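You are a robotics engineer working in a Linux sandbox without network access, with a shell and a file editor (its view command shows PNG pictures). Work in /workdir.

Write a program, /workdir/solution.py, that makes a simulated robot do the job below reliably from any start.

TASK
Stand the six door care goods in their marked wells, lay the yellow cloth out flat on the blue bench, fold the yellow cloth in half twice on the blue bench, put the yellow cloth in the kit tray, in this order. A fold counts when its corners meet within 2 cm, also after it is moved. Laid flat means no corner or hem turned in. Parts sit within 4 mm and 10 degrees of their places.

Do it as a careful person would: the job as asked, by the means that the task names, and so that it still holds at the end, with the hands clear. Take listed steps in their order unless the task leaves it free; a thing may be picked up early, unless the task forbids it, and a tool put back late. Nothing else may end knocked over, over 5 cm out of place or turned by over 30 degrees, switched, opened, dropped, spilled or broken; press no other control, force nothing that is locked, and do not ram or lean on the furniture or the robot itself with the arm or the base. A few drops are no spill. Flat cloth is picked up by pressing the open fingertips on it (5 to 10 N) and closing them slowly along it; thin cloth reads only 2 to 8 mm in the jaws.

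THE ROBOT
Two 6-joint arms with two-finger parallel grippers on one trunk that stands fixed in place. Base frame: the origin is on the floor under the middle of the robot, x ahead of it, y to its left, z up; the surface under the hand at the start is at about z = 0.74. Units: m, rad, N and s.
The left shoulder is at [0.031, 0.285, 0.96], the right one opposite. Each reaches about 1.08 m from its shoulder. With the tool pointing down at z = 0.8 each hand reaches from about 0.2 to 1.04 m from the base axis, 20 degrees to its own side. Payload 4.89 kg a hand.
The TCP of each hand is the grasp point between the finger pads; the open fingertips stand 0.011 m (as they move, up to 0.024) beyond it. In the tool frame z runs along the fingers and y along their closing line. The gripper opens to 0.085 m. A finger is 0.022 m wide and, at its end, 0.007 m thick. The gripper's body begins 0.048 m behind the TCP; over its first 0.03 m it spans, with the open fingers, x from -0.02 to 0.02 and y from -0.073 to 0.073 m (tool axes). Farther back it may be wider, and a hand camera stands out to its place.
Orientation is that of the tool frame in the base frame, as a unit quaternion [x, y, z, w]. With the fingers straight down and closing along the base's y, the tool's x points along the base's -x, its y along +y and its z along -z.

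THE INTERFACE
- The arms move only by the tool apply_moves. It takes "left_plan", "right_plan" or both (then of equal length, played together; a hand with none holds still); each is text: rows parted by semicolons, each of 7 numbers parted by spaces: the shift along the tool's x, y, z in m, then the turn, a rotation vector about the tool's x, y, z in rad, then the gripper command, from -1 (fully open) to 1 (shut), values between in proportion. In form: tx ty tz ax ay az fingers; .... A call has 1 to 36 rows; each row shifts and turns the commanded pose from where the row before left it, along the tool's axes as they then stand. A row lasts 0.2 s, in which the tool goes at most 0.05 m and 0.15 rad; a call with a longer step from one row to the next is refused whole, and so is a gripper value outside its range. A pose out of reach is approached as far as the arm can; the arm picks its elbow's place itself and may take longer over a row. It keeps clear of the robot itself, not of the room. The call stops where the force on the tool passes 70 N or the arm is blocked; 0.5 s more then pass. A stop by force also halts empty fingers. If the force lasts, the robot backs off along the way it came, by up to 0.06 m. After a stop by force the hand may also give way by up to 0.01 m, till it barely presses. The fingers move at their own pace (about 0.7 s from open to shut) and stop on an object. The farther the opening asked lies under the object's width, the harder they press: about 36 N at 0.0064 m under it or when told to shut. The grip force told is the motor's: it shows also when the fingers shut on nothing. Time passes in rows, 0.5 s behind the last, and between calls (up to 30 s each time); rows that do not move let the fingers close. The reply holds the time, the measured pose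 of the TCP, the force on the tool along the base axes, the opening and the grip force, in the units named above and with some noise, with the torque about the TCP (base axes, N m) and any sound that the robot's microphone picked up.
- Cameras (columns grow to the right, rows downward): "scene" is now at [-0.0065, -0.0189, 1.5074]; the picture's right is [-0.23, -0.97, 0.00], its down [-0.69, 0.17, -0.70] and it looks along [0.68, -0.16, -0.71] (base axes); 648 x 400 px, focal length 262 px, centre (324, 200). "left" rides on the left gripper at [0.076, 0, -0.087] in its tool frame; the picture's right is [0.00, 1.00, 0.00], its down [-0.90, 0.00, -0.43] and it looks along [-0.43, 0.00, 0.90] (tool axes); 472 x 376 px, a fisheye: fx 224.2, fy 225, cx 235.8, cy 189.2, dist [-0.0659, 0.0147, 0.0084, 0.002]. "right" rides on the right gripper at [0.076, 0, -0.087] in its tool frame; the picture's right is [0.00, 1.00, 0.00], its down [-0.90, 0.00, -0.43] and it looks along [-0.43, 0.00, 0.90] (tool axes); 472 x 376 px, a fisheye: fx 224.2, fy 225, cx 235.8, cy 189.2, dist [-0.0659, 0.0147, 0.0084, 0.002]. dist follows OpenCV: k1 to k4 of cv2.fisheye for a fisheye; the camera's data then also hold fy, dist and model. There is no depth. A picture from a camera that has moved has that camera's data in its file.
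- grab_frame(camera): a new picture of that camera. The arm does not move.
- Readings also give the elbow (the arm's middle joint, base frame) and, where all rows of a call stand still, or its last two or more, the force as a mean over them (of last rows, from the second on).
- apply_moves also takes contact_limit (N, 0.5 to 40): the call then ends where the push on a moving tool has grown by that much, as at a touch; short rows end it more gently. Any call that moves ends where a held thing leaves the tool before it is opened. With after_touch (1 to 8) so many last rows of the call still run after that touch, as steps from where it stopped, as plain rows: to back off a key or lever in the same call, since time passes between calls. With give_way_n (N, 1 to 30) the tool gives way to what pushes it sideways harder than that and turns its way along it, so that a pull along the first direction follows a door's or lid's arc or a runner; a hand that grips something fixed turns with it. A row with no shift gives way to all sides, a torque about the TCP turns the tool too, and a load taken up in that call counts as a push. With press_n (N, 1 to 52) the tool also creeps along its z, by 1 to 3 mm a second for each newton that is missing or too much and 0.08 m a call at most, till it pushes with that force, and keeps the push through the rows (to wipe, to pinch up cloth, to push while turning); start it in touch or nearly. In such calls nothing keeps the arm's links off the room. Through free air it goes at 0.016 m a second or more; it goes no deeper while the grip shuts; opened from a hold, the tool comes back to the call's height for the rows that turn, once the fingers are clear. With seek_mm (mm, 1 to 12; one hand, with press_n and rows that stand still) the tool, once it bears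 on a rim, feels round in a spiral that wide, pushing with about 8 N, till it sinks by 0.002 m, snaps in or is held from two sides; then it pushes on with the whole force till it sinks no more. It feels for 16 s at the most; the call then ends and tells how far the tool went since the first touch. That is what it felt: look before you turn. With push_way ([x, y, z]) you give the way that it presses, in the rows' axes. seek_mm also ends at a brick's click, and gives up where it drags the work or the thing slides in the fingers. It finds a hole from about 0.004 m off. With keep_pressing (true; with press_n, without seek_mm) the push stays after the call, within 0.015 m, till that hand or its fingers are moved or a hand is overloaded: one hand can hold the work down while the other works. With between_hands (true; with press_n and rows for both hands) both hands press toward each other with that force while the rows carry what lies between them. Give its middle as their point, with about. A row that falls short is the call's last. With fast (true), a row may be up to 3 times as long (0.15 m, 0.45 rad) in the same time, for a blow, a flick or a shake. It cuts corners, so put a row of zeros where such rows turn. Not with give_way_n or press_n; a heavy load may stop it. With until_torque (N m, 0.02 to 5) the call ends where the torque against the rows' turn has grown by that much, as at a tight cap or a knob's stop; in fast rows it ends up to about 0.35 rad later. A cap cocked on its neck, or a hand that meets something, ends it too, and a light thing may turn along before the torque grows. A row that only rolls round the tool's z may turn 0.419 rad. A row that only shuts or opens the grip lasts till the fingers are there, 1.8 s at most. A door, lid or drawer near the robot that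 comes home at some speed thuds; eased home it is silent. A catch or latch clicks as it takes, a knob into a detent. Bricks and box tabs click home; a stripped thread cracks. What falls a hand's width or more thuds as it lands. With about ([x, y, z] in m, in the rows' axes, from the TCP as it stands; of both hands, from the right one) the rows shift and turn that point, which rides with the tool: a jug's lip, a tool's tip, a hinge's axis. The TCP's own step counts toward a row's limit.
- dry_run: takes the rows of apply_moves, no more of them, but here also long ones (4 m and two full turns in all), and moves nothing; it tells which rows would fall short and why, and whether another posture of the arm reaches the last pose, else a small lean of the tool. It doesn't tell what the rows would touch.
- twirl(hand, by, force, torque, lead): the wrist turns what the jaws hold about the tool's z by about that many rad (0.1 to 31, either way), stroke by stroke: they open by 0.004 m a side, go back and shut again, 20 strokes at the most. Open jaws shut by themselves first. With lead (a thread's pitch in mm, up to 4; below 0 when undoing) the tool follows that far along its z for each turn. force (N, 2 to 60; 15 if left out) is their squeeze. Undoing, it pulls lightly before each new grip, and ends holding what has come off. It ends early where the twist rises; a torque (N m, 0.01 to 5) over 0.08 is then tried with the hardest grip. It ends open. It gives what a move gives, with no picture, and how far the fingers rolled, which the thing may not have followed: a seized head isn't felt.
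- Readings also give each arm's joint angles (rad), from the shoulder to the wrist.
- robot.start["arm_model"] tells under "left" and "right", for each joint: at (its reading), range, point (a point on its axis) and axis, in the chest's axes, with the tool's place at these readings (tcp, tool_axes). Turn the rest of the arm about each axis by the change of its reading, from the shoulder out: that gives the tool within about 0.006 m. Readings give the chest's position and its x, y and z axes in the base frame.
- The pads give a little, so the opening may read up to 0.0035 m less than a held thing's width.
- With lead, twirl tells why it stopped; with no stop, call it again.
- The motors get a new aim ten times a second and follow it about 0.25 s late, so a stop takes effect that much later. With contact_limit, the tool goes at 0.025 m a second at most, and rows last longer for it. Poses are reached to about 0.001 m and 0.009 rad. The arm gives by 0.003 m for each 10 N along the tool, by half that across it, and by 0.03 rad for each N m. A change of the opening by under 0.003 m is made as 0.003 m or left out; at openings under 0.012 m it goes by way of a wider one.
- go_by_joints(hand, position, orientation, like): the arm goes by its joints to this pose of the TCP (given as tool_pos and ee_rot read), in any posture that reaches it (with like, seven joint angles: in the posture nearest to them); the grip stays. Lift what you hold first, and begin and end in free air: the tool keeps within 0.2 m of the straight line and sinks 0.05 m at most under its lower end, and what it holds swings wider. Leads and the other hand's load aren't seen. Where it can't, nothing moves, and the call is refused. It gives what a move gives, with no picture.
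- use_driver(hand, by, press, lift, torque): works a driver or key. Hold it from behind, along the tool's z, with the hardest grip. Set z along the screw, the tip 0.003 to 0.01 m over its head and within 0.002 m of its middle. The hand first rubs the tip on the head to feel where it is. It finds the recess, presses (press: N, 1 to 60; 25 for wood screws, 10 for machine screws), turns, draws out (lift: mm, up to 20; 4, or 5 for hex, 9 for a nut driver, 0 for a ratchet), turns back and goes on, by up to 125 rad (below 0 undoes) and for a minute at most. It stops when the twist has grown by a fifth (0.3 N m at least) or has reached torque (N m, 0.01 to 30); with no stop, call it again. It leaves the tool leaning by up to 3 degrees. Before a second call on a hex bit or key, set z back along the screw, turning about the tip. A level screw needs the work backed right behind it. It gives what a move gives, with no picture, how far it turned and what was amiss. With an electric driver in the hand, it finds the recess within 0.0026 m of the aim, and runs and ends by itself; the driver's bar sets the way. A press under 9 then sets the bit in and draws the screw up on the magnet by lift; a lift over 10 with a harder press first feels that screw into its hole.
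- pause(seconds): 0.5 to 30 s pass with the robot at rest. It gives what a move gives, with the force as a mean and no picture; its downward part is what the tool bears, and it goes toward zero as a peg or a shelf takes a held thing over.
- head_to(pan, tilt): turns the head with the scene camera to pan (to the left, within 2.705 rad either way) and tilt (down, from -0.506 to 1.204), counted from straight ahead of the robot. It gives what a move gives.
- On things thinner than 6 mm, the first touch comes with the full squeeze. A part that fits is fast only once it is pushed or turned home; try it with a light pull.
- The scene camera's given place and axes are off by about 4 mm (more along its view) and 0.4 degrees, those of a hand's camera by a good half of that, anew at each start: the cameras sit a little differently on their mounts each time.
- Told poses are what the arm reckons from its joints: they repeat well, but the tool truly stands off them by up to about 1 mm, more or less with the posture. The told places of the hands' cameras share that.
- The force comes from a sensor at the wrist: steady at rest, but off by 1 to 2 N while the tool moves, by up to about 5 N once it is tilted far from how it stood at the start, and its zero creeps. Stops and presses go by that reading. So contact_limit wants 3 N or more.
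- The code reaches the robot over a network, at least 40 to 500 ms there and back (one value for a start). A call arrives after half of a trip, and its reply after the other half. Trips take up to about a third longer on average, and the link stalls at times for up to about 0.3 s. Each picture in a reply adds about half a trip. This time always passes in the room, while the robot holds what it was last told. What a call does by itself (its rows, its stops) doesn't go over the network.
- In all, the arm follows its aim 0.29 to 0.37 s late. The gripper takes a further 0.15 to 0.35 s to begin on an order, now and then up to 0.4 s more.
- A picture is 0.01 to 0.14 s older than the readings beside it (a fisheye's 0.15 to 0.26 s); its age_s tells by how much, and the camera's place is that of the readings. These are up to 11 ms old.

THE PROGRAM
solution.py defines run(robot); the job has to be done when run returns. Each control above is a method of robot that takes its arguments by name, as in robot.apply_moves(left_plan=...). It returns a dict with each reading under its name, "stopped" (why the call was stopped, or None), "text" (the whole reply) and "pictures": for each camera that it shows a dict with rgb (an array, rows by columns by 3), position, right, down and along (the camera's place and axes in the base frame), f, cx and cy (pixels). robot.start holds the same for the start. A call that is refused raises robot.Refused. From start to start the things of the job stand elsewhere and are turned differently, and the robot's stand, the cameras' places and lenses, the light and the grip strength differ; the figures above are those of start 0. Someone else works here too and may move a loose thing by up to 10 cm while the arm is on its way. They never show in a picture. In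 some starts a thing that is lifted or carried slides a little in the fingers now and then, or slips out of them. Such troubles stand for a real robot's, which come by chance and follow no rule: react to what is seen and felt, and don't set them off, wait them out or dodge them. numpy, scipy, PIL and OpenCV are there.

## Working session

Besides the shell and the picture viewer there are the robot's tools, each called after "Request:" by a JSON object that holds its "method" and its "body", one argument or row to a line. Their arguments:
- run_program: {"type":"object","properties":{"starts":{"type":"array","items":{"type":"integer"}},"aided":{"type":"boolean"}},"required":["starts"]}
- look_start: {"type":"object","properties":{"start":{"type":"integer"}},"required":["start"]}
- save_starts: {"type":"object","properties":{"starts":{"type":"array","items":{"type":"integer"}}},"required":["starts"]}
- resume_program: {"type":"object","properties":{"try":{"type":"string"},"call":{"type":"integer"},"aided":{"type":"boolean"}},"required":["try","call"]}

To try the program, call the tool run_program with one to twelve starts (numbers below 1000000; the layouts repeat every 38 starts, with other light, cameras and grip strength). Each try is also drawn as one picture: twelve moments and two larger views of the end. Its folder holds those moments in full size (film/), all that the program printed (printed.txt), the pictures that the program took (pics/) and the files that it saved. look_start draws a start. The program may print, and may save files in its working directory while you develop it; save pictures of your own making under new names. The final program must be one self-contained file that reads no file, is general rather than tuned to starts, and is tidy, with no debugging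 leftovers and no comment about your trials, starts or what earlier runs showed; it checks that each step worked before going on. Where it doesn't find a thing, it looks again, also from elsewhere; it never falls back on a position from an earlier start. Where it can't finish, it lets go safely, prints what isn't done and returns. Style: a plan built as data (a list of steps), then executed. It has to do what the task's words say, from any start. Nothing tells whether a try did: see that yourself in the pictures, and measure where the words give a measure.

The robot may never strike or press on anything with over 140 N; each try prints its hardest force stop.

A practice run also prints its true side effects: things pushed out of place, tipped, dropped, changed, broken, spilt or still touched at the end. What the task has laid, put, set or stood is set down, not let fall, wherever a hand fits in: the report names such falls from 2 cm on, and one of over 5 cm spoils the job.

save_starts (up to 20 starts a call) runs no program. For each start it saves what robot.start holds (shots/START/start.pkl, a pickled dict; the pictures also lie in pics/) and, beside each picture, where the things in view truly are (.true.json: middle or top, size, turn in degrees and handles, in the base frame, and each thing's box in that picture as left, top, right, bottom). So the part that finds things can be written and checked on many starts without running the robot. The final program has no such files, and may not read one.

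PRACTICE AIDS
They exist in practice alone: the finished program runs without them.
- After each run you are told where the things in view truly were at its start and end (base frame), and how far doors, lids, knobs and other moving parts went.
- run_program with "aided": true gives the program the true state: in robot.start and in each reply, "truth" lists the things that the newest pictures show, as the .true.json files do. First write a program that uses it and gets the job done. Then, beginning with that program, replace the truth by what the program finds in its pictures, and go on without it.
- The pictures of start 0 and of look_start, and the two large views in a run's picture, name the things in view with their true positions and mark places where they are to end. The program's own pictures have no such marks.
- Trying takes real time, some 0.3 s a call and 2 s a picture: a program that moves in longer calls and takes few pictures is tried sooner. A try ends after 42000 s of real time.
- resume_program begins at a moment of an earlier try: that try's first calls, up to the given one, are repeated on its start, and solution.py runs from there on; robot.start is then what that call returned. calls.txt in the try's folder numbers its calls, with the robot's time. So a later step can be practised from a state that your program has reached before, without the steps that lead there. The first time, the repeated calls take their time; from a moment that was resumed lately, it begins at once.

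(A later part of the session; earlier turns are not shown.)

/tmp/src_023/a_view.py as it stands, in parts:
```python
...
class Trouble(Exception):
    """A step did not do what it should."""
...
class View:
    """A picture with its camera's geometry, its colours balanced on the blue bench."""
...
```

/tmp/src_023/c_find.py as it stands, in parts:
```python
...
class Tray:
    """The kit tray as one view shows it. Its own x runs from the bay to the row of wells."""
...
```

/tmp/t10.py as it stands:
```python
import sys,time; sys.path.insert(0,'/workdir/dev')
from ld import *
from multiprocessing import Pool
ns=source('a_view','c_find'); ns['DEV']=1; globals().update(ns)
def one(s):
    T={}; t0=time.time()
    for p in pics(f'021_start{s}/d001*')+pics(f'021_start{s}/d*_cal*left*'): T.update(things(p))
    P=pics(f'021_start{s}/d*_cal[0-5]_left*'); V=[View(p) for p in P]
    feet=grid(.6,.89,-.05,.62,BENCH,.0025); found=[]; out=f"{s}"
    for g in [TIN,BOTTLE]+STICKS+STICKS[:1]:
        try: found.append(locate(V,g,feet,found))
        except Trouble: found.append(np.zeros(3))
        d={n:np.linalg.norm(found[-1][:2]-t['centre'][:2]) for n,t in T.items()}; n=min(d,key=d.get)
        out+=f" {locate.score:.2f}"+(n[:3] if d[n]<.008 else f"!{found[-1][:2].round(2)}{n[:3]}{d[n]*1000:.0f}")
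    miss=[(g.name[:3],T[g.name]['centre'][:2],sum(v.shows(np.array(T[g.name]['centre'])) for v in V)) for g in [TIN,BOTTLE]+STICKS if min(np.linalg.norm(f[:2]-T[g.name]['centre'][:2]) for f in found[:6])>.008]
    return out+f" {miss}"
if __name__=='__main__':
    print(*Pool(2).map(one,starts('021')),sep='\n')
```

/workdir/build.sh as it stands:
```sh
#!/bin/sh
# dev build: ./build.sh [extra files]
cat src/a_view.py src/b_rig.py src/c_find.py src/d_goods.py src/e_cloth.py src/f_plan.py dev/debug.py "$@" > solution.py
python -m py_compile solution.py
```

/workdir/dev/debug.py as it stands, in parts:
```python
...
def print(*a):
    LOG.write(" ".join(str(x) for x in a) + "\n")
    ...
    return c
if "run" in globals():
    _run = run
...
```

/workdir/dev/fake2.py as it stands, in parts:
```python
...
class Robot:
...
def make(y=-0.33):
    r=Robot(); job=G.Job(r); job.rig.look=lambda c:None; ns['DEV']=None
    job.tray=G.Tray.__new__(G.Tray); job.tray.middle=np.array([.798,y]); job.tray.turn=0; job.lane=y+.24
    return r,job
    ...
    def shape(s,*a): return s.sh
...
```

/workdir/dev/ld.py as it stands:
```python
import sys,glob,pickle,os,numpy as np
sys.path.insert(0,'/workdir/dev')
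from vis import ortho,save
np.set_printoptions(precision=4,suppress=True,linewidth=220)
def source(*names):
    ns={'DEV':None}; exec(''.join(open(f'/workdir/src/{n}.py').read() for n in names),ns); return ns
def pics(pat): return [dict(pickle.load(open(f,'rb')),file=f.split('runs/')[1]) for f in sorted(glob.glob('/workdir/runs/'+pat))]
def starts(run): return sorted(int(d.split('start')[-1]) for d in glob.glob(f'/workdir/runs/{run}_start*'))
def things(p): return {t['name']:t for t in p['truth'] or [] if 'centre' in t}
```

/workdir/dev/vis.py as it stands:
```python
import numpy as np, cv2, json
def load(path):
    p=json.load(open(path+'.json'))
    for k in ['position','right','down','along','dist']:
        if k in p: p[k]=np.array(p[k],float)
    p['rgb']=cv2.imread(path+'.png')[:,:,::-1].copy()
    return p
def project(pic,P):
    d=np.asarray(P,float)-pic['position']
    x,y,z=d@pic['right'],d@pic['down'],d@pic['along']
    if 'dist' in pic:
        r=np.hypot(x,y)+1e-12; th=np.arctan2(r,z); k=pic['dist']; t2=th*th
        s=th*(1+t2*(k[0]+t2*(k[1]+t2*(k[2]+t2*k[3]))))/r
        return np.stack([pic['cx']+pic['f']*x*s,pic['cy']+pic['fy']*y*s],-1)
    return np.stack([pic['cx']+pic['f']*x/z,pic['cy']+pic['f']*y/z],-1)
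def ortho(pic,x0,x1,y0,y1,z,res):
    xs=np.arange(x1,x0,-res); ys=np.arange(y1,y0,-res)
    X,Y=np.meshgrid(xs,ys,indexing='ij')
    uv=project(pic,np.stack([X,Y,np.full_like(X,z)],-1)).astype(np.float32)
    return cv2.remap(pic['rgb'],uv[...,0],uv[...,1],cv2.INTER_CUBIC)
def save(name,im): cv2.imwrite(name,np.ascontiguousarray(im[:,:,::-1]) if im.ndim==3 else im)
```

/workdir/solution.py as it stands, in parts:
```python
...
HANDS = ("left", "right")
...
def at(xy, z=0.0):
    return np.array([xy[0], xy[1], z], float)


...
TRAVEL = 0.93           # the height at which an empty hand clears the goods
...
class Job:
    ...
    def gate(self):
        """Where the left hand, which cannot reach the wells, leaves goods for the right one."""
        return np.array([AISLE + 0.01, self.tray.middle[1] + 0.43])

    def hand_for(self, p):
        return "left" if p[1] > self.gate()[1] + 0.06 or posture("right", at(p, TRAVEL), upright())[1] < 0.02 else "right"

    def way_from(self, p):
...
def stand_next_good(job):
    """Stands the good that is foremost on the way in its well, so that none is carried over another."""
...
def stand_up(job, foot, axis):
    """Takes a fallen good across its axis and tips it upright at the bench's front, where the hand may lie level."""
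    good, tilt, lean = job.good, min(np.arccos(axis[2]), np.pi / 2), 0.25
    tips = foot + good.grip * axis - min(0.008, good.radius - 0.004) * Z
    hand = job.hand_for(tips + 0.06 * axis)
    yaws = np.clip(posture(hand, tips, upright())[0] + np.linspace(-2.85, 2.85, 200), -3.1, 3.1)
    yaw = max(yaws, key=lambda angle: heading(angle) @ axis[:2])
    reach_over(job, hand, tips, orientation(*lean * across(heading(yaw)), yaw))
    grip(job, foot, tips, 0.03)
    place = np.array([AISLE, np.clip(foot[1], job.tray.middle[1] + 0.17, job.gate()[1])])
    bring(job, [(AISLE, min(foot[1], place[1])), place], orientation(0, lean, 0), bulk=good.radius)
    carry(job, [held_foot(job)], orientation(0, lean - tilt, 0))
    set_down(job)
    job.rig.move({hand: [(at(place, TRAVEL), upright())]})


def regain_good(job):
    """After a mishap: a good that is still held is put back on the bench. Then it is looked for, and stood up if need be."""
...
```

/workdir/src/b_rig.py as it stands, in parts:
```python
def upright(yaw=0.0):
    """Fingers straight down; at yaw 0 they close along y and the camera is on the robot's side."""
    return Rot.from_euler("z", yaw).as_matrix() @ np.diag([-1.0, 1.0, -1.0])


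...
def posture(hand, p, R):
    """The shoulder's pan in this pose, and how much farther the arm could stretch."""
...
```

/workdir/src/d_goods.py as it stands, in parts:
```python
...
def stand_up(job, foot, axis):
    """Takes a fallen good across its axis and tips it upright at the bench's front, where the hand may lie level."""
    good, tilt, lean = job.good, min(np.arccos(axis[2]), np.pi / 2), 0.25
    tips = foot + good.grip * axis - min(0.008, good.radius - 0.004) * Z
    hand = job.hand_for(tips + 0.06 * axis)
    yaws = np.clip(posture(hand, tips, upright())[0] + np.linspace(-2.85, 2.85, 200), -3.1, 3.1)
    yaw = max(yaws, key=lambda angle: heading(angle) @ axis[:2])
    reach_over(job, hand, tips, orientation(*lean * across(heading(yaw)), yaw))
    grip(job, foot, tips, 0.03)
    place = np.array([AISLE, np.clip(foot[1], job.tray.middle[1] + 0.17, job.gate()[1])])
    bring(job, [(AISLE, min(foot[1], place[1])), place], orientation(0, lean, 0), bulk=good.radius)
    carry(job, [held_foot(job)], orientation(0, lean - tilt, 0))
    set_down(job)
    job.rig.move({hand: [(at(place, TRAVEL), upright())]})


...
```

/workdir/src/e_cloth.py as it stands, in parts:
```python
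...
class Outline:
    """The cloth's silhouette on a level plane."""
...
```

```bash
cd /workdir && sed -i 's/np.pi \/ 2), 0.25$/np.pi \/ 2), 0.12/; s/hand = job.hand_for(tips + 0.06 \* axis)/hand = job.hand_for(tips + 0.01 * axis)/' src/d_goods.py && ./build.sh; python dev/fake2.py goods | cut -c1-150 | awk '!s[$1 $2 $3 $4 $5]++' | head -20
cat > /tmp/t32.py <<'E'
import sys,json; sys.path.insert(0,'/workdir/dev')
from ld import *
ns=source('a_view','b_rig','c_find','d_goods'); globals().update(ns)
for y in (-0.33,-0.28,-0.23):
    print(y,[round(posture('right',np.array([x,y+dy,z]),upright())[1],3) for x,dy,z in ((0.9,0.095,0.85),(0.9,0.095,0.93),(0.88,0,0.86),(0.82,0,0.96),(0.8,0,0.98),(0.64,.43,0.93),(0.64,.43,0.98),(0.74,.24,0.95),(.82,.09,.93),(.86,.09,.93))])
print(posture('right',np.array([.82,0,.98]),upright()),posture('right',np.array([.76,-.01,1.03]),upright()))
E
python /tmp/t32.py; python /tmp/t10.py 2>&1 | tail -12
```

```text
-0.33 (0.7, 0) 0 JOINTright 0.008 4 [0.572, -0.16, 0.769]
-0.33 (0.7, 0) 1.57 JOINTright 0.008 4 [0.572, -0.16, 0.769]
-0.33 (0.7, 0) -1.57 JOINTright 0.008 4 [0.572, -0.16, 0.769]
-0.33 (0.7, 0) 3.1 JOINTright 0.007 4 [0.572, -0.16, 0.767]
-0.33 (0.7, 0) -3.1 JOINTright 0.007 4 [0.572, -0.16, 0.768]
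-0.33 (0.82, -0.06) 0 JOINTright 0.008 4 [0.572, -0.16, 0.769]
-0.33 (0.82, -0.06) 1.57 JOINTright 0.008 4 [0.572, -0.16, 0.769]
-0.33 (0.82, -0.06) -1.57 JOINTright 0.008 4 [0.572, -0.16, 0.769]
-0.33 (0.82, -0.06) 3.1 JOINTright 0.007 4 [0.572, -0.16, 0.768]
-0.33 (0.82, -0.06) -3.1 JOINTright 0.008 4 [0.572, -0.16, 0.768]
-0.33 (0.82, 0.08) 0 JOINTright 0.008 4 [0.572, -0.16, 0.769]
-0.33 (0.82, 0.08) 1.57 JOINTright 0.008 4 [0.572, -0.16, 0.769]
-0.33 (0.82, 0.08) -1.57 JOINTright 0.008 4 [0.572, -0.16, 0.769]
-0.33 (0.82, 0.08) 3.1 JOINTright 0.007 4 [0.572, -0.16, 0.768]
-0.33 (0.82, 0.08) -3.1 JOINTright 0.007 4 [0.572, -0.16, 0.767]
-0.33 (0.62, 0) 0 JOINTright 0.008 4 [0.572, -0.16, 0.769]
-0.33 (0.62, 0) 1.57 JOINTright 0.008 4 [0.572, -0.16, 0.769]
-0.33 (0.62, 0) -1.57 JOINTright 0.008 4 [0.572, -0.16, 0.769]
-0.33 (0.62, 0) 3.1 JOINTright 0.007 4 [0.572, -0.16, 0.768]
-0.33 (0.62, 0) -3.1 JOINTright 0.007 4 [0.572, -0.16, 0.768]
-0.33 [np.float64(0.055), np.float64(0.037), np.float64(0.089), np.float64(0.12), np.float64(0.131), np.float64(0.116), np.float64(0.1), np.float64(0.132), np.float64(0.114), np.float64(0.077)]
-0.28 [np.float64(0.043), np.float64(0.026), np.float64(0.082), np.float64(0.113), np.float64(0.124), np.float64(0.083), np.float64(0.067), np.float64(0.11), np.float64(0.102), np.float64(0.064)]
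-0.23 [np.float64(0.029), np.float64(0.011), np.float64(0.072), np.float64(0.102), np.float64(0.114), np.float64(0.048), np.float64(0.033), np.float64(0.085), np.float64(0.086), np.float64(0.05)]
(np.float64(0.3499233109098381), np.float64(0.014563601908488266)) (np.float64(0.36390801741934986), np.float64(0.050034083593806455))
0 1.05gre 1.07doo 1.09bei 0.96red 0.74bro 0.72whi 0.40![0. 0.]gre684 []
5 1.08gre 1.07doo 1.09bei 0.96red 0.95whi 0.86bro 0.33![0. 0.]red728 []
15 1.05gre 0.96doo 1.06bei 0.91whi 0.74bro 0.22![0. 0.]doo773 0.27![0. 0.]doo773 [('red', [0.837, 0.458], np.int64(1))]
17 1.07gre 1.01doo 1.02bei 0.96red 0.85whi 1.06bro 0.38![0. 0.]gre702 []
18 1.06gre 1.04doo 1.07whi 1.06bei 1.05red 0.69bro 0.33![0. 0.]doo745 []
19 1.02gre 1.04doo 1.08bei 0.94red 0.78bro 0.74whi 0.43![0. 0.]bei749 []
20 1.03gre 0.96doo 1.10whi 1.10bei 1.10red 1.06bro 0.38![0. 0.]bei712 []
22 1.06gre 1.03doo 1.02whi 1.08bei 1.05red 0.70bro 0.31![0. 0.]whi653 []
24 1.03gre 1.07doo 1.07whi 1.08bei 1.06red 1.08bro 0.37![0. 0.]gre650 []
28 1.09gre 1.09doo 1.09whi 1.09bei 1.10red 0.28![0. 0.]bei726 0.33![0. 0.]bei726 [('bro', [0.838, 0.471], np.int64(2))]
30 0.98gre 1.09doo 1.10bei 0.95whi 1.04red 1.08bro 0.39![0. 0.]whi709 []
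33 1.07gre 1.06doo 1.07whi 1.07bei 1.03red 0.94bro 0.40![0. 0.]doo737 []
```

```bash
cd /workdir && python - <<'E'
p='src/d_goods.py'; s=open(p).read()
s=s.replace('np.pi / 2), 0.12\n','np.pi / 2), 0.2\n').replace('tips + 0.01 * axis','tips + 0.045 * axis')
s=s.replace('''        return "left" if p[1] > self.gate()[1] + 0.06 or posture("right", at(p, TRAVEL), upright())[1] < 0.02 else "right"
''','''        left, right = (posture(hand, at(p, TRAVEL), upright())[1] for hand in HANDS)
        return "left" if p[1] > self.gate()[1] + 0.06 or right < min(0.02, left) else "right"
''')
open(p,'w').write(s)
p='dev/debug.py'; s=open(p).read()
s=s.replace('''if "run" in globals():''','''_perform = perform
def perform(job, step):
    done = _perform(job, step)
    if not done and step.act is stand_next_good:
        print("GIVEUP", job.good.name); job.waiting.remove(job.good); return True
    return done
if "run" in globals():''')
open(p,'w').write(s)
E
./build.sh; python dev/fake2.py goods | cut -c1-150 | awk '!s[$1 $2 $3 $4 $5]++' | head -12; python -m pyflakes solution.py 2>/dev/null | head
```

```text
-0.33 (0.8, 0.42) 0 REACHleft 0.008 [0.833, 0.09, 0.93]
-0.23 (0.62, 0.45) 0 JOINTleft 0.017 4 [0.573, 0.2, 0.774]
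-0.23 (0.62, 0.45) 1.57 JOINTleft 0.017 4 [0.573, 0.2, 0.774]
-0.23 (0.65, 0.6) 0 JOINTleft 0.017 4 [0.573, 0.2, 0.774]
-0.23 (0.65, 0.6) 1.57 JOINTleft 0.017 4 [0.573, 0.2, 0.774]
-0.23 (0.65, 0.6) -1.57 JOINTleft 0.017 4 [0.573, 0.2, 0.774]
-0.23 (0.65, 0.6) 3.1 JOINTleft 0.017 4 [0.573, 0.2, 0.773]
-0.23 (0.65, 0.6) -3.1 JOINTleft 0.017 4 [0.573, 0.2, 0.773]
-0.23 (0.8, 0.8) 0 JOINTleft 0.017 4 [0.573, 0.2, 0.774]
-0.23 (0.8, 0.8) 1.57 JOINTleft 0.017 4 [0.573, 0.2, 0.774]
-0.23 (0.8, 0.8) -1.57 JOINTleft 0.017 4 [0.573, 0.2, 0.774]
-0.23 (0.8, 0.8) 3.1 JOINTleft 0.017 4 [0.573, 0.2, 0.774]
```

```bash
cd /workdir && export OMP_NUM_THREADS=1 && cat > /tmp/t33.py <<'E'
import sys; sys.path.insert(0,'/workdir/dev')
from ld import *
ns=source('a_view','b_rig','c_find','d_goods','e_cloth'); globals().update(ns)
for s in (2,3,7,13,16,21):
    out=[]
    for p in pics(f'020_start{s}/d*_right.pkl'):
        t=p['file'].split('_')[2]
        if t[0]=='g': continue
        c=Outline(View(p),0.756 if t=='end' else 0.742); out.append(f"{t}:{c.area:.3f}:{c.shape()}")
    print(s,*out)
E
python /tmp/t33.py; cat >> dev/fake2.py <<'E'
if 'seat' in sys.argv:
    r,job=make(); job.wells=dict(zip(G.GOODS,G.Tray.WELLS)); job.waiting=list(G.GOODS)
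    job.feet={g:np.array([.65+.04*k,.05+.09*k,.74]) for k,g in enumerate(G.GOODS)}
    ns['pinpoint']=lambda v,g,f:(setattr(r,'thick',2*g.radius),f)[1]; ns['find_well']=lambda v,g,p:G.at(p,G.Tray.BLOCK)
    for k in range(6):
        r.label=f'seat{k}'; t=r.now['t']; G.stand_next_good(job); print(job.good.name,job.feet[job.good],round(r.now['t']-t))
    n=[0]
    def fp(views,masks,good,tray,places):
        n[0]+=1; print('search',len(places),places.mean(0))
        if n[0]<5: raise G.Trouble('no')
        return np.array([.7,-.3,.755]),np.array([1.,0,0])
    ns['find_pose']=fp; ns['changed']=lambda a,b:0; ns['is_yellow']=lambda a:np.array(True); job.rig.look=lambda c:type('V',(),{'rgb':0})
    job.held=np.zeros(3); r.thick=0; r.now['right_grip_width']=0; r.label='regain'; r.thick=2*job.good.radius; G.regain_good(job); print(job.feet[job.good])
E
python dev/fake2.py seat
```

```text
2 heap:0.331:loose r1:0.389:loose r2:0.541:loose r3:1.014:flat fold1:0.515:wide fold1t:0.512:long fold2:0.272:quarter end:0.232:quarter
3 heap:0.296:loose r1:0.655:loose r2:0.974:loose r3:0.989:flat fold1:0.499:wide fold1:0.440:loose
7 heap:0.337:loose r1:0.658:loose r2:1.000:flat fold1:0.512:wide fold1t:0.481:loose fold2:0.351:loose end:0.273:loose
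13 heap:0.245:loose r1:0.560:loose r2:0.990:flat fold1:0.505:wide fold1t:0.502:long fold2:0.267:quarter end:0.244:quarter
16 heap:0.283:loose r1:0.468:loose r2:0.997:loose r3:1.008:flat fold1:0.509:wide fold1:0.427:wide
21 heap:0.335:loose r1:0.786:loose r2:1.004:flat fold1:0.510:wide fold1t:0.513:long fold2:0.272:quarter end:0.245:quarter
white wax stick [ 0.902 -0.235  0.746] 38
beige wax stick [ 0.902 -0.266  0.746] 36
red wax stick [ 0.902 -0.297  0.746] 56
brown wax stick [ 0.902 -0.328  0.746] 56
door oil bottle [ 0.902 -0.365  0.746] 57
green wax tin [ 0.902 -0.412  0.746] 59
search 18769 [ 0.794 -0.296  0.77 ]
search 11160 [ 0.747 -0.578  0.765]
search 11638 [ 0.748 -0.071  0.765]
search 13200 [0.753 0.129 0.765]
search 13200 [0.753 0.348 0.765]
[ 0.63 -0.16  0.74]
```

Request:
{"method": "run_program", "body": {
  "starts": [0,1,3,5,7,16,17,18,21,23,28,33],
  "aided": true
}}

```text
start 0: the program ran to its end; ended at 704 s after 378 calls; force stops 0; side effects: none; picture: runs/024_start0/film.png
truly, at the start (base frame, m): white wax stick middle [0.744, 0.108, 0.767], turned 76.0 degrees; beige wax stick middle [0.73, 0.176, 0.767], turned 12.0 degrees; red wax stick middle [0.764, 0.327, 0.767], turned 148.0 degrees; brown wax stick middle [0.705, 0.312, 0.767], turned -165.0 degrees; door oil bottle middle [0.688, 0.37, 0.78], turned -162.0 degrees; green wax tin middle [0.659, 0.184, 0.757], turned -47.0 degrees; yellow cloth middle [0.873, -0.061, 0.756], its own corners [[0.787, -0.009, 0.742], [0.779, -0.093, 0.75], [0.965, -0.078, 0.741], [0.93, 0.036, 0.741]], 27% lying open; blue bench top [0.84, -0.08, 0.74], turned -90.0 degrees; kit tray top [0.762, -0.33, 0.746], turned -90.0 degrees; kit tray middle [0.795, -0.33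, 0.755], turned -90.0 degrees
truly, at the end (base frame, m): white wax stick middle [0.897, -0.334, 0.773], turned 77.0 degrees; beige wax stick middle [0.897, -0.365, 0.773], turned 8.0 degrees; red wax stick middle [0.897, -0.396, 0.773], turned 155.0 degrees; yellow cloth middle [0.743, -0.052, 0.741], its own corners [[0.599, -0.122, 0.742], [0.888, -0.123, 0.742], [0.893, -0.123, 0.741], [0.596, -0.123, 0.741]], 50% lying open; blue bench top [0.84, -0.08, 0.74], turned -90.0 degrees; kit tray top [0.76, -0.429, 0.746], turned -90.0 degrees; kit tray middle [0.793, -0.429, 0.755], turned -90.0 degrees

start 1: the program ran to its end; ended at 860 s after 445 calls; force stops 0; side effects: none; picture: runs/024_start1/film.png
truly, at the start (base frame, m): white wax stick middle [0.657, 0.097, 0.767], turned 109.0 degrees; beige wax stick middle [0.803, 0.364, 0.767], turned -48.0 degrees; red wax stick middle [0.764, 0.333, 0.767], turned 7.0 degrees; brown wax stick middle [0.771, 0.116, 0.767], turned -96.0 degrees; door oil bottle middle [0.666, 0.403, 0.78], turned 154.0 degrees; green wax tin middle [0.81, 0.231, 0.757], turned 30.0 degrees; yellow cloth middle [0.868, -0.049, 0.76], its own corners [[0.805, -0.012, 0.741], [0.778, -0.068, 0.75], [0.967, -0.058, 0.743], [0.924, 0.032, 0.748]], 24% lying open; blue bench top [0.84, -0.08, 0.74], turned -90.0 degrees; kit tray top [0.762, -0.33, 0.746], turned -90.0 degrees; kit tray middle [0.795, -0.33, 0.755], turned -90.0 degrees
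truly, at the end (base frame, m): white wax stick middle [0.898, -0.334, 0.773], turned 113.0 degrees; beige wax stick middle [0.899, -0.365, 0.773], turned -43.0 degrees; red wax stick middle [0.899, -0.396, 0.773], turned 10.0 degrees; yellow cloth middle [0.74, -0.055, 0.742], its own corners [[0.595, -0.128, 0.741], [0.591, -0.116, 0.747], [0.885, -0.123, 0.743], [0.889, -0.128, 0.741]], 52% lying open; blue bench top [0.84, -0.08, 0.74], turned -90.0 degrees; kit tray top [0.761, -0.43, 0.746], turned -90.0 degrees; kit tray middle [0.794, -0.429, 0.755], turned -90.0 degrees

start 3: the program ran to its end; ended at 845 s after 464 calls; force stops 0; side effects: none; picture: runs/024_start3/film.png
truly, at the start (base frame, m): white wax stick middle [0.753, 0.373, 0.767], turned 31.0 degrees; beige wax stick middle [0.704, 0.142, 0.767], turned -77.0 degrees; red wax stick middle [0.811, 0.284, 0.767], turned -136.0 degrees; brown wax stick middle [0.76, 0.188, 0.767], turned 13.0 degrees; door oil bottle middle [0.796, 0.063, 0.78], turned 169.0 degrees; green wax tin middle [0.638, 0.333, 0.757], turned -1.0 degrees; yellow cloth middle [0.826, -0.051, 0.757], its own corners [[0.76, 0.028, 0.741], [0.723, -0.044, 0.75], [0.907, -0.117, 0.741], [0.86, 0.028, 0.748]], 30% lying open; blue bench top [0.84, -0.08, 0.74], turned -90.0 degrees; kit tray top [0.762, -0.33, 0.746], turned -90.0 degrees; care kit leaflet middle [0.989, 0.293, 0.873], turned -89.0 degrees
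truly, at the end (base frame, m): white wax stick middle [0.896, -0.334, 0.773], turned 34.0 degrees; beige wax stick middle [0.897, -0.365, 0.773], turned -78.0 degrees; red wax stick middle [0.897, -0.396, 0.773], turned -136.0 degrees; yellow cloth middle [0.744, -0.053, 0.742], its own corners [[0.6, -0.122, 0.742], [0.888, -0.118, 0.742], [0.893, -0.126, 0.741], [0.598, -0.126, 0.741]], 52% lying open; blue bench top [0.84, -0.08, 0.74], turned -90.0 degrees; kit tray top [0.759, -0.429, 0.746], turned -90.0 degrees; kit tray middle [0.792, -0.429, 0.755], turned -90.0 degrees

start 5: the program ran to its end; ended at 735 s after 399 calls; force stops 0; side effects: none; picture: runs/024_start5/film.png
truly, at the start (base frame, m): white wax stick middle [0.793, 0.209, 0.767], turned -104.0 degrees; beige wax stick middle [0.789, 0.348, 0.767], turned -106.0 degrees; red wax stick middle [0.678, 0.265, 0.767], turned 48.0 degrees; brown wax stick middle [0.823, 0.45, 0.767], turned -98.0 degrees; door oil bottle middle [0.838, 0.254, 0.78], turned 2.0 degrees; green wax tin middle [0.717, 0.356, 0.757], turned -126.0 degrees; yellow cloth middle [0.799, -0.073, 0.757], its own corners [[0.697, -0.037, 0.741], [0.706, -0.121, 0.749], [0.876, -0.061, 0.741], [0.825, 0.031, 0.741]], 30% lying open; blue bench top [0.84, -0.08, 0.74], turned -90.0 degrees; kit tray top [0.762, -0.33, 0.746], turned -90.0 degrees; kit tray middle [0.795, -0.33, 0.755], turned -90.0 degrees
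truly, at the end (base frame, m): white wax stick middle [0.9, -0.334, 0.773], turned -101.0 degrees; beige wax stick middle [0.9, -0.365, 0.773], turned -103.0 degrees; red wax stick middle [0.9, -0.396, 0.773], turned 49.0 degrees; yellow cloth middle [0.742, -0.055, 0.742], its own corners [[0.598, -0.123, 0.742], [0.886, -0.123, 0.744], [0.893, -0.128, 0.741], [0.595, -0.13, 0.741]], 52% lying open; blue bench top [0.84, -0.08, 0.74], turned -90.0 degrees; kit tray top [0.762, -0.43, 0.746], turned -90.0 degrees; kit tray middle [0.795, -0.429, 0.755], turned -90.0 degrees

start 7: the program ran to its end; ended at 949 s after 463 calls; force stops 0; side effects: none; picture: runs/024_start7/film.png
truly, at the start (base frame, m): white wax stick middle [0.768, 0.113, 0.767], turned -114.0 degrees; beige wax stick middle [0.675, 0.37, 0.767], turned 87.0 degrees; red wax stick middle [0.655, 0.121, 0.767], turned -24.0 degrees; brown wax stick middle [0.783, 0.411, 0.767], turned -86.0 degrees; door oil bottle middle [0.628, 0.305, 0.78], turned -171.0 degrees; green wax tin middle [0.812, 0.268, 0.757], turned 61.0 degrees; yellow cloth middle [0.806, -0.082, 0.757], its own corners [[0.749, -0.001, 0.741], [0.704, -0.057, 0.76], [0.869, -0.135, 0.741], [0.896, -0.017, 0.741]], 33% lying open; blue bench top [0.84, -0.08, 0.74], turned -90.0 degrees; kit tray top [0.762, -0.33, 0.746], turned -90.0 degrees; kit tray middle [0.795, -0.33, 0.755], turned -90.0 degrees; care kit leaflet middle [0.987, 0.3, 0.873], turned -90.0 degrees
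truly, at the end (base frame, m): white wax stick middle [0.902, -0.236, 0.773], turned -114.0 degrees; beige wax stick middle [0.901, -0.267, 0.773], turned -64.0 degrees; red wax stick middle [0.901, -0.298, 0.773], turned -25.0 degrees; brown wax stick middle [0.9, -0.329, 0.773], turned -89.0 degrees; door oil bottle middle [0.9, -0.366, 0.786], turned -175.0 degrees; green wax tin middle [0.897, -0.413, 0.763], turned 62.0 degrees; yellow cloth middle [0.755, -0.33, 0.75], its own corners [[0.693, -0.396, 0.757], [0.678, -0.391, 0.747], [0.682, -0.39, 0.748], [0.69, -0.398, 0.753]], 26% lying open; blue bench top [0.84, -0.08, 0.74], turned -90.0 degrees; kit tray top [0.76, -0.327, 0.746], turned -91.0 degrees; kit tray middle [0.793, -0.328, 0.755], turned -91.0 degrees; care kit leaflet middle [0.987, 0.3, 0.873], turned -90.0 degrees

start 16: the program ran to its end; ended at 818 s after 438 calls; force stops 0; side effects: none; picture: runs/024_start16/film.png
truly, at the start (base frame, m): white wax stick middle [0.664, 0.343, 0.767], turned -47.0 degrees; beige wax stick middle [0.708, 0.249, 0.767], turned 68.0 degrees; red wax stick middle [0.838, 0.191, 0.767], turned 94.0 degrees; brown wax stick middle [0.778, 0.343, 0.767], turned 52.0 degrees; door oil bottle middle [0.775, 0.113, 0.78], turned 47.0 degrees; green wax tin middle [0.796, 0.287, 0.757], turned -140.0 degrees; yellow cloth middle [0.788, -0.059, 0.757], its own corners [[0.7, -0.024, 0.741], [0.696, -0.1, 0.749], [0.872, -0.07, 0.741], [0.806, 0.038, 0.741]], 28% lying open; kit tray top [0.762, -0.33, 0.746], turned -90.0 degrees; kit tray middle [0.795, -0.33, 0.755], turned -90.0 degrees
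truly, at the end (base frame, m): white wax stick middle [0.899, -0.334, 0.773], turned -41.0 degrees; beige wax stick middle [0.899, -0.365, 0.773], turned 71.0 degrees; red wax stick middle [0.899, -0.396, 0.773], turned 101.0 degrees; yellow cloth middle [0.74, -0.056, 0.742], its own corners [[0.595, -0.128, 0.741], [0.592, -0.121, 0.743], [0.885, -0.125, 0.742], [0.89, -0.128, 0.741]], 53% lying open; blue bench top [0.84, -0.08, 0.74], turned -90.0 degrees; kit tray top [0.761, -0.43, 0.746], turned -90.0 degrees; kit tray middle [0.794, -0.429, 0.755], turned -90.0 degrees

start 17: the program ran to its end; ended at 808 s after 430 calls; force stops 0; side effects: none; picture: runs/024_start17/film.png
truly, at the start (base frame, m): white wax stick middle [0.793, 0.205, 0.767], turned -37.0 degrees; beige wax stick middle [0.633, 0.384, 0.767], turned 72.0 degrees; red wax stick middle [0.748, 0.189, 0.767], turned -144.0 degrees; brown wax stick middle [0.734, 0.36, 0.767], turned -66.0 degrees; door oil bottle middle [0.785, 0.279, 0.78], turned 112.0 degrees; green wax tin middle [0.7, 0.053, 0.757], turned 55.0 degrees; yellow cloth middle [0.87, -0.065, 0.758], its own corners [[0.805, 0.006, 0.741], [0.768, -0.053, 0.75], [0.955, -0.117, 0.741], [0.955, 0.01, 0.741]], 28% lying open; blue bench top [0.84, -0.08, 0.74], turned -90.0 degrees; kit tray top [0.762, -0.33, 0.746], turned -90.0 degrees; kit tray middle [0.795, -0.33, 0.755], turned -90.0 degrees
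truly, at the end (base frame, m): white wax stick middle [0.894, -0.334, 0.773], turned -41.0 degrees; beige wax stick middle [0.894, -0.365, 0.773], turned 76.0 degrees; red wax stick middle [0.894, -0.396, 0.773], turned -140.0 degrees; yellow cloth middle [0.743, -0.054, 0.742], its own corners [[0.594, -0.12, 0.741], [0.885, -0.125, 0.743], [0.892, -0.129, 0.741], [0.596, -0.122, 0.741]], 51% lying open; blue bench top [0.84, -0.08, 0.74], turned -90.0 degrees; kit tray top [0.756, -0.43, 0.746], turned -90.0 degrees; kit tray middle [0.789, -0.429, 0.755], turned -90.0 degrees

start 18: the program ran to its end; ended at 878 s after 454 calls; force stops 0; side effects: none; picture: runs/024_start18/film.png
truly, at the start (base frame, m): white wax stick middle [0.704, 0.334, 0.767], turned -31.0 degrees; beige wax stick middle [0.745, 0.456, 0.767], turned 87.0 degrees; red wax stick middle [0.684, 0.542, 0.767], turned 178.0 degrees; brown wax stick middle [0.825, 0.472, 0.767], turned -79.0 degrees; door oil bottle middle [0.724, 0.177, 0.78], turned 125.0 degrees; green wax tin middle [0.668, 0.418, 0.757], turned 25.0 degrees; yellow cloth middle [0.794, 0.05, 0.758], its own corners [[0.728, 0.094, 0.741], [0.699, 0.028, 0.746], [0.874, 0.035, 0.744], [0.797, 0.111, 0.758]], 29% lying open; blue bench top [0.84, 0.02, 0.74], turned -90.0 degrees; kit tray top [0.762, -0.23, 0.746], turned -90.0 degrees; care kit leaflet middle [0.989, 0.392, 0.873], turned -89.0 degrees; kit tray middle [0.795, -0.23, 0.755], turned -90.0 degrees
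truly, at the end (base frame, m): white wax stick middle [0.899, -0.334, 0.773], turned -28.0 degrees; beige wax stick middle [0.899, -0.365, 0.773], turned 97.0 degrees; red wax stick middle [0.899, -0.396, 0.773], turned -176.0 degrees; yellow cloth middle [0.743, -0.055, 0.742], its own corners [[0.595, -0.129, 0.741], [0.595, -0.119, 0.743], [0.888, -0.125, 0.742], [0.891, -0.128, 0.741]], 51% lying open; blue bench top [0.84, 0.02, 0.74], turned -90.0 degrees; kit tray top [0.761, -0.43, 0.746], turned -90.0 degrees; kit tray middle [0.794, -0.429, 0.755], turned -90.0 degrees

start 21: the program ran to its end; ended at 688 s after 370 calls; force stops 0; side effects: none; picture: runs/024_start21/film.png
truly, at the start (base frame, m): white wax stick middle [0.797, 0.252, 0.767], turned -62.0 degrees; beige wax stick middle [0.763, 0.301, 0.767], turned 130.0 degrees; red wax stick middle [0.709, 0.142, 0.767], turned 124.0 degrees; brown wax stick middle [0.818, 0.4, 0.767], turned -175.0 degrees; door oil bottle middle [0.663, 0.226, 0.78], turned 128.0 degrees; green wax tin middle [0.833, 0.324, 0.757], turned 124.0 degrees; yellow cloth middle [0.898, -0.076, 0.756], its own corners [[0.82, 0.005, 0.741], [0.789, -0.06, 0.75], [0.973, -0.118, 0.741], [0.972, -0.004, 0.747]], 32% lying open; blue bench top [0.84, -0.08, 0.74], turned -90.0 degrees; kit tray top [0.762, -0.33, 0.746], turned -90.0 degrees; kit tray middle [0.795, -0.33, 0.755], turned -90.0 degrees
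truly, at the end (base frame, m): white wax stick middle [0.898, -0.334, 0.773], turned -63.0 degrees; beige wax stick middle [0.898, -0.365, 0.773], turned 133.0 degrees; red wax stick middle [0.898, -0.396, 0.773], turned 129.0 degrees; yellow cloth middle [0.743, -0.056, 0.741], its own corners [[0.597, -0.128, 0.741], [0.888, -0.126, 0.742], [0.893, -0.127, 0.741], [0.598, -0.127, 0.741]], 52% lying open; blue bench top [0.84, -0.08, 0.74], turned -90.0 degrees; kit tray top [0.76, -0.429, 0.746], turned -90.0 degrees; kit tray middle [0.793, -0.429, 0.755], turned -90.0 degrees

start 23: the program ran to its end; ended at 852 s after 441 calls; force stops 0; side effects: none; picture: runs/024_start23/film.png
truly, at the start (base frame, m): white wax stick middle [0.839, 0.301, 0.767], turned -57.0 degrees; beige wax stick middle [0.692, 0.3, 0.767], turned 96.0 degrees; red wax stick middle [0.688, 0.52, 0.767], turned -93.0 degrees; brown wax stick middle [0.76, 0.567, 0.767], turned -137.0 degrees; door oil bottle middle [0.833, 0.231, 0.78], turned -74.0 degrees; green wax tin middle [0.687, 0.401, 0.757], turned 127.0 degrees; yellow cloth middle [0.798, 0.031, 0.756], its own corners [[0.751, 0.09, 0.741], [0.694, 0.043, 0.753], [0.879, -0.04, 0.741], [0.837, 0.101, 0.748]], 30% lying open; blue bench top [0.84, 0.02, 0.74], turned -90.0 degrees; kit tray top [0.762, -0.23, 0.746], turned -90.0 degrees; care kit leaflet middle [0.972, 0.386, 0.873], turned -90.0 degrees; kit tray middle [0.795, -0.23, 0.755], turned -90.0 degrees
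truly, at the end (base frame, m): white wax stick middle [0.898, -0.333, 0.773], turned -56.0 degrees; beige wax stick middle [0.899, -0.364, 0.773], turned 96.0 degrees; red wax stick middle [0.899, -0.395, 0.773], turned -90.0 degrees; yellow cloth middle [0.742, -0.055, 0.742], its own corners [[0.598, -0.124, 0.742], [0.887, -0.121, 0.742], [0.894, -0.126, 0.741], [0.598, -0.129, 0.741]], 52% lying open; blue bench top [0.84, 0.02, 0.74], turned -90.0 degrees; kit tray top [0.761, -0.429, 0.746], turned -90.0 degrees; kit tray middle [0.794, -0.429, 0.755], turned -90.0 degrees

start 28: the program ran to its end; ended at 744 s after 383 calls; force stops 0; side effects: none; picture: runs/024_start28/film.png
truly, at the start (base frame, m): white wax stick middle [0.728, 0.287, 0.767], turned 119.0 degrees; beige wax stick middle [0.697, 0.203, 0.767], turned 116.0 degrees; red wax stick middle [0.778, 0.223, 0.767], turned 100.0 degrees; brown wax stick middle [0.838, 0.471, 0.767], turned 140.0 degrees; door oil bottle middle [0.779, 0.358, 0.78], turned 82.0 degrees; green wax tin middle [0.768, 0.161, 0.757], turned -65.0 degrees; yellow cloth middle [0.886, -0.021, 0.756], its own corners [[0.802, 0.039, 0.741], [0.791, -0.041, 0.749], [0.985, -0.041, 0.741], [0.892, 0.061, 0.741]], 27% lying open; blue bench top [0.84, -0.03, 0.74], turned -90.0 degrees; kit tray top [0.762, -0.28, 0.746], turned -90.0 degrees; kit tray middle [0.795, -0.28, 0.755], turned -90.0 degrees; care kit leaflet middle [0.979, 0.349, 0.873], turned -91.0 degrees
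truly, at the end (base frame, m): white wax stick middle [0.899, -0.334, 0.773], turned 120.0 degrees; beige wax stick middle [0.899, -0.365, 0.773], turned 115.0 degrees; red wax stick middle [0.9, -0.396, 0.773], turned 96.0 degrees; yellow cloth middle [0.741, -0.058, 0.741], its own corners [[0.597, -0.128, 0.742], [0.887, -0.127, 0.742], [0.891, -0.129, 0.741], [0.595, -0.128, 0.741]], 52% lying open; blue bench top [0.84, -0.03, 0.74], turned -90.0 degrees; kit tray top [0.762, -0.43, 0.746], turned -90.0 degrees; kit tray middle [0.795, -0.429, 0.755], turned -90.0 degrees

start 33: the program ran to its end; ended at 777 s after 443 calls; force stops 0; side effects: none; picture: runs/024_start33/film.png
truly, at the start (base frame, m): white wax stick middle [0.73, 0.447, 0.767], turned 11.0 degrees; beige wax stick middle [0.824, 0.372, 0.767], turned -149.0 degrees; red wax stick middle [0.822, 0.119, 0.767], turned 31.0 degrees; brown wax stick middle [0.79, 0.475, 0.767], turned 110.0 degrees; door oil bottle middle [0.665, 0.318, 0.78], turned -148.0 degrees; green wax tin middle [0.741, 0.211, 0.757], turned -18.0 degrees; yellow cloth middle [0.831, -0.056, 0.757], its own corners [[0.783, 0.01, 0.741], [0.732, -0.042, 0.75], [0.896, -0.121, 0.741], [0.873, 0.027, 0.747]], 29% lying open; blue bench top [0.84, -0.08, 0.74], turned -90.0 degrees; kit tray top [0.762, -0.33, 0.746], turned -90.0 degrees; care kit leaflet middle [0.98, 0.295, 0.873], turned -92.0 degrees; kit tray middle [0.795, -0.33, 0.755], turned -90.0 degrees
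truly, at the end (base frame, m): white wax stick middle [0.898, -0.334, 0.773], turned 7.0 degrees; beige wax stick middle [0.898, -0.365, 0.773], turned -150.0 degrees; red wax stick middle [0.898, -0.396, 0.773], turned 33.0 degrees; yellow cloth middle [0.741, -0.058, 0.741], its own corners [[0.595, -0.13, 0.741], [0.888, -0.13, 0.741], [0.887, -0.13, 0.742], [0.595, -0.126, 0.742]], 51% lying open; blue bench top [0.84, -0.08, 0.74], turned -90.0 degrees; kit tray top [0.76, -0.429, 0.746], turned -90.0 degrees; kit tray middle [0.793, -0.429, 0.755], turned -90.0 degrees
```

```bash
cd /workdir; grep -v "^  t=\|^CLOTH\|^  carry\|^THING" runs/024_start0/log.txt | cut -c1-200 | tail -32; for s in 0 1 3 5 7 16 17 18 21 23 28 33; do echo "-- $s"; grep -E '^(stand good|lay the|fold the|turn the|put the|slide the|find the|GIVEUP|Not done|Traceback|\w*Error)' runs/024_start$s/log.txt | cut -c1-150 | uniq -c; done
```

```text
TRAY [ 0.796 -0.33 ] 0.0
TRAY [ 0.795  -0.4286] 0.7073208093643188
== spread
OUTLINE area 0.268 len [0.0376 0.186  0.3081 0.1913] blunt [0.0008 0.0036 0.05   0.0556] waves [0.0276 0.0709 0.0651 0.0349] corners [[0.903, 0.005], [0.94, 0.011], [1.019, -0.157], [0.725, -0.065]]
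== g
OUTLINE area 0.259 len [0.0016 0.2123 0.3254 0.2207] blunt [0.0021 0.0034 0.0761 0.0508] waves [0.0237 0.0689 0.0272 0.0389] corners [[0.937, 0.01], [0.936, 0.01], [1.028, -0.181], [0.727, -0.058]]
== r
OUTLINE area 0.624 len [0.1507 0.2505 0.2473 0.2887] blunt [0.0056 0.0014 0.003  0.0217] waves [0.0092 0.0198 0.0062 0.0136] corners [[0.765, 0.053], [0.913, 0.024], [0.908, -0.226], [0.661, -0.217]]
== g
BITE 0.008859412086189223 0.5868594120861892
== r
OUTLINE area 1.01 len [0.2946 0.2934 0.2948 0.2883] blunt [0.0079 0.0035 0.0014 0.0037] waves [0.0013 0.0019 0.0011 0.0022] corners [[0.597, 0.049], [0.891, 0.063], [0.904, -0.23], [0.609, -0.239]]
== fold
== gf1
BITE 0.011859412086189224 0.5868594120861892
BELOW [0.603 0.055] due [0.604 0.056]
BELOW [ 0.601 -0.239] due [ 0.604 -0.236]
== fold1
OUTLINE area 0.508 len [0.1468 0.295  0.1455 0.295 ] blunt [0.0045 0.0039 0.0031 0.0029] waves [0.001  0.0013 0.001  0.001 ] corners [[0.6, 0.056], [0.746, 0.056], [0.744, -0.239], [0.599, -0.239]]
== lengthwise
== gturn
BITE 0.011859412086189224 0.5868594120861892
turn the cloth lengthwise: a hand fell short of its aim
== lengthwise
turn the cloth lengthwise: a hand fell short of its aim
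== lengthwise
turn the cloth lengthwise: a hand fell short of its aim
== lengthwise
turn the cloth lengthwise: a hand fell short of its aim
Not done: turn the cloth lengthwise; fold the cloth in half again; slide the tray back; put the cloth in the tray
== final
END t 702.0
-- 0
      4 turn the cloth lengthwise: a hand fell short of its aim
      1 Not done: turn the cloth lengthwise; fold the cloth in half again; slide the tray back; put the cloth in the tray
-- 1
      1 stand good 5 of 6 in its well: stopped in row 4 (right hand): the held thing left the tool; the commanded pose is now the measured one
      1 lay the cloth out flat: the cloth lies loose, not flat
      4 turn the cloth lengthwise: a hand fell short of its aim
      1 Not done: turn the cloth lengthwise; fold the cloth in half again; slide the tray back; put the cloth in the tray
-- 3
      1 stand good 2 of 6 in its well: stopped in row 3 (right hand): the held thing left the tool; the commanded pose is now the measured one
      1 stand good 3 of 6 in its well: stopped in row 6 (right hand): the held thing left the tool; the commanded pose is now the measured one
      1 stand good 4 of 6 in its well: a finger has met something
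      1 stand good 5 of 6 in its well: stopped in row 4 (right hand): the held thing left the tool; the commanded pose is now the measured one
      4 turn the cloth lengthwise: a hand fell short of its aim
      1 Not done: turn the cloth lengthwise; fold the cloth in half again; slide the tray back; put the cloth in the tray
-- 5
      1 stand good 1 of 6 in its well: stopped in row 10 (right hand): the held thing left the tool; the commanded pose is now the measured one
      4 turn the cloth lengthwise: a hand fell short of its aim
      1 Not done: turn the cloth lengthwise; fold the cloth in half again; slide the tray back; put the cloth in the tray
-- 7
      1 stand good 5 of 6 in its well: stopped in row 6 (right hand): the held thing left the tool; the commanded pose is now the measured one
-- 16
      1 lay the cloth out flat: the cloth lies loose, not flat
      4 turn the cloth lengthwise: a hand fell short of its aim
      1 Not done: turn the cloth lengthwise; fold the cloth in half again; slide the tray back; put the cloth in the tray
-- 17
      1 stand good 1 of 6 in its well: stopped in row 27 (right hand): the held thing left the tool; the commanded pose is now the measured one
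      1 stand good 4 of 6 in its well: stopped in row 10 (left hand): the held thing left the tool; the commanded pose is now the measured one
      4 turn the cloth lengthwise: a hand fell short of its aim
      1 Not done: turn the cloth lengthwise; fold the cloth in half again; slide the tray back; put the cloth in the tray
-- 18
      1 lay the cloth out flat: a hand fell short of its aim
      1 lay the cloth out flat: a hand has missed the cloth or a layer of it
      1 lay the cloth out flat: a hand fell short of its aim
      4 turn the cloth lengthwise: a hand fell short of its aim
      1 Not done: turn the cloth lengthwise; fold the cloth in half again; slide the tray back; put the cloth in the tray
-- 21
      4 turn the cloth lengthwise: a hand fell short of its aim
      1 Not done: turn the cloth lengthwise; fold the cloth in half again; slide the tray back; put the cloth in the tray
-- 23
      1 stand good 3 of 6 in its well: stopped in row 3 (left hand): the held thing left the tool; the commanded pose is now the measured one
      1 stand good 4 of 6 in its well: stopped in row 25 (right hand): the held thing left the tool; the commanded pose is now the measured one
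      1 stand good 5 of 6 in its well: stopped in row 4 (left hand): the held thing left the tool; the commanded pose is now the measured one
      4 turn the cloth lengthwise: a hand fell short of its aim
      1 Not done: turn the cloth lengthwise; fold the cloth in half again; slide the tray back; put the cloth in the tray
-- 28
      4 turn the cloth lengthwise: a hand fell short of its aim
      1 Not done: turn the cloth lengthwise; fold the cloth in half again; slide the tray back; put the cloth in the tray
-- 33
      1 stand good 1 of 6 in its well: the green wax tin is not in the jaws
      1 stand good 2 of 6 in its well: stopped in row 24 (right hand): the held thing left the tool; the commanded pose is now the measured one
      4 turn the cloth lengthwise: a hand fell short of its aim
      1 Not done: turn the cloth lengthwise; fold the cloth in half again; slide the tray back; put the cloth in the tray
```

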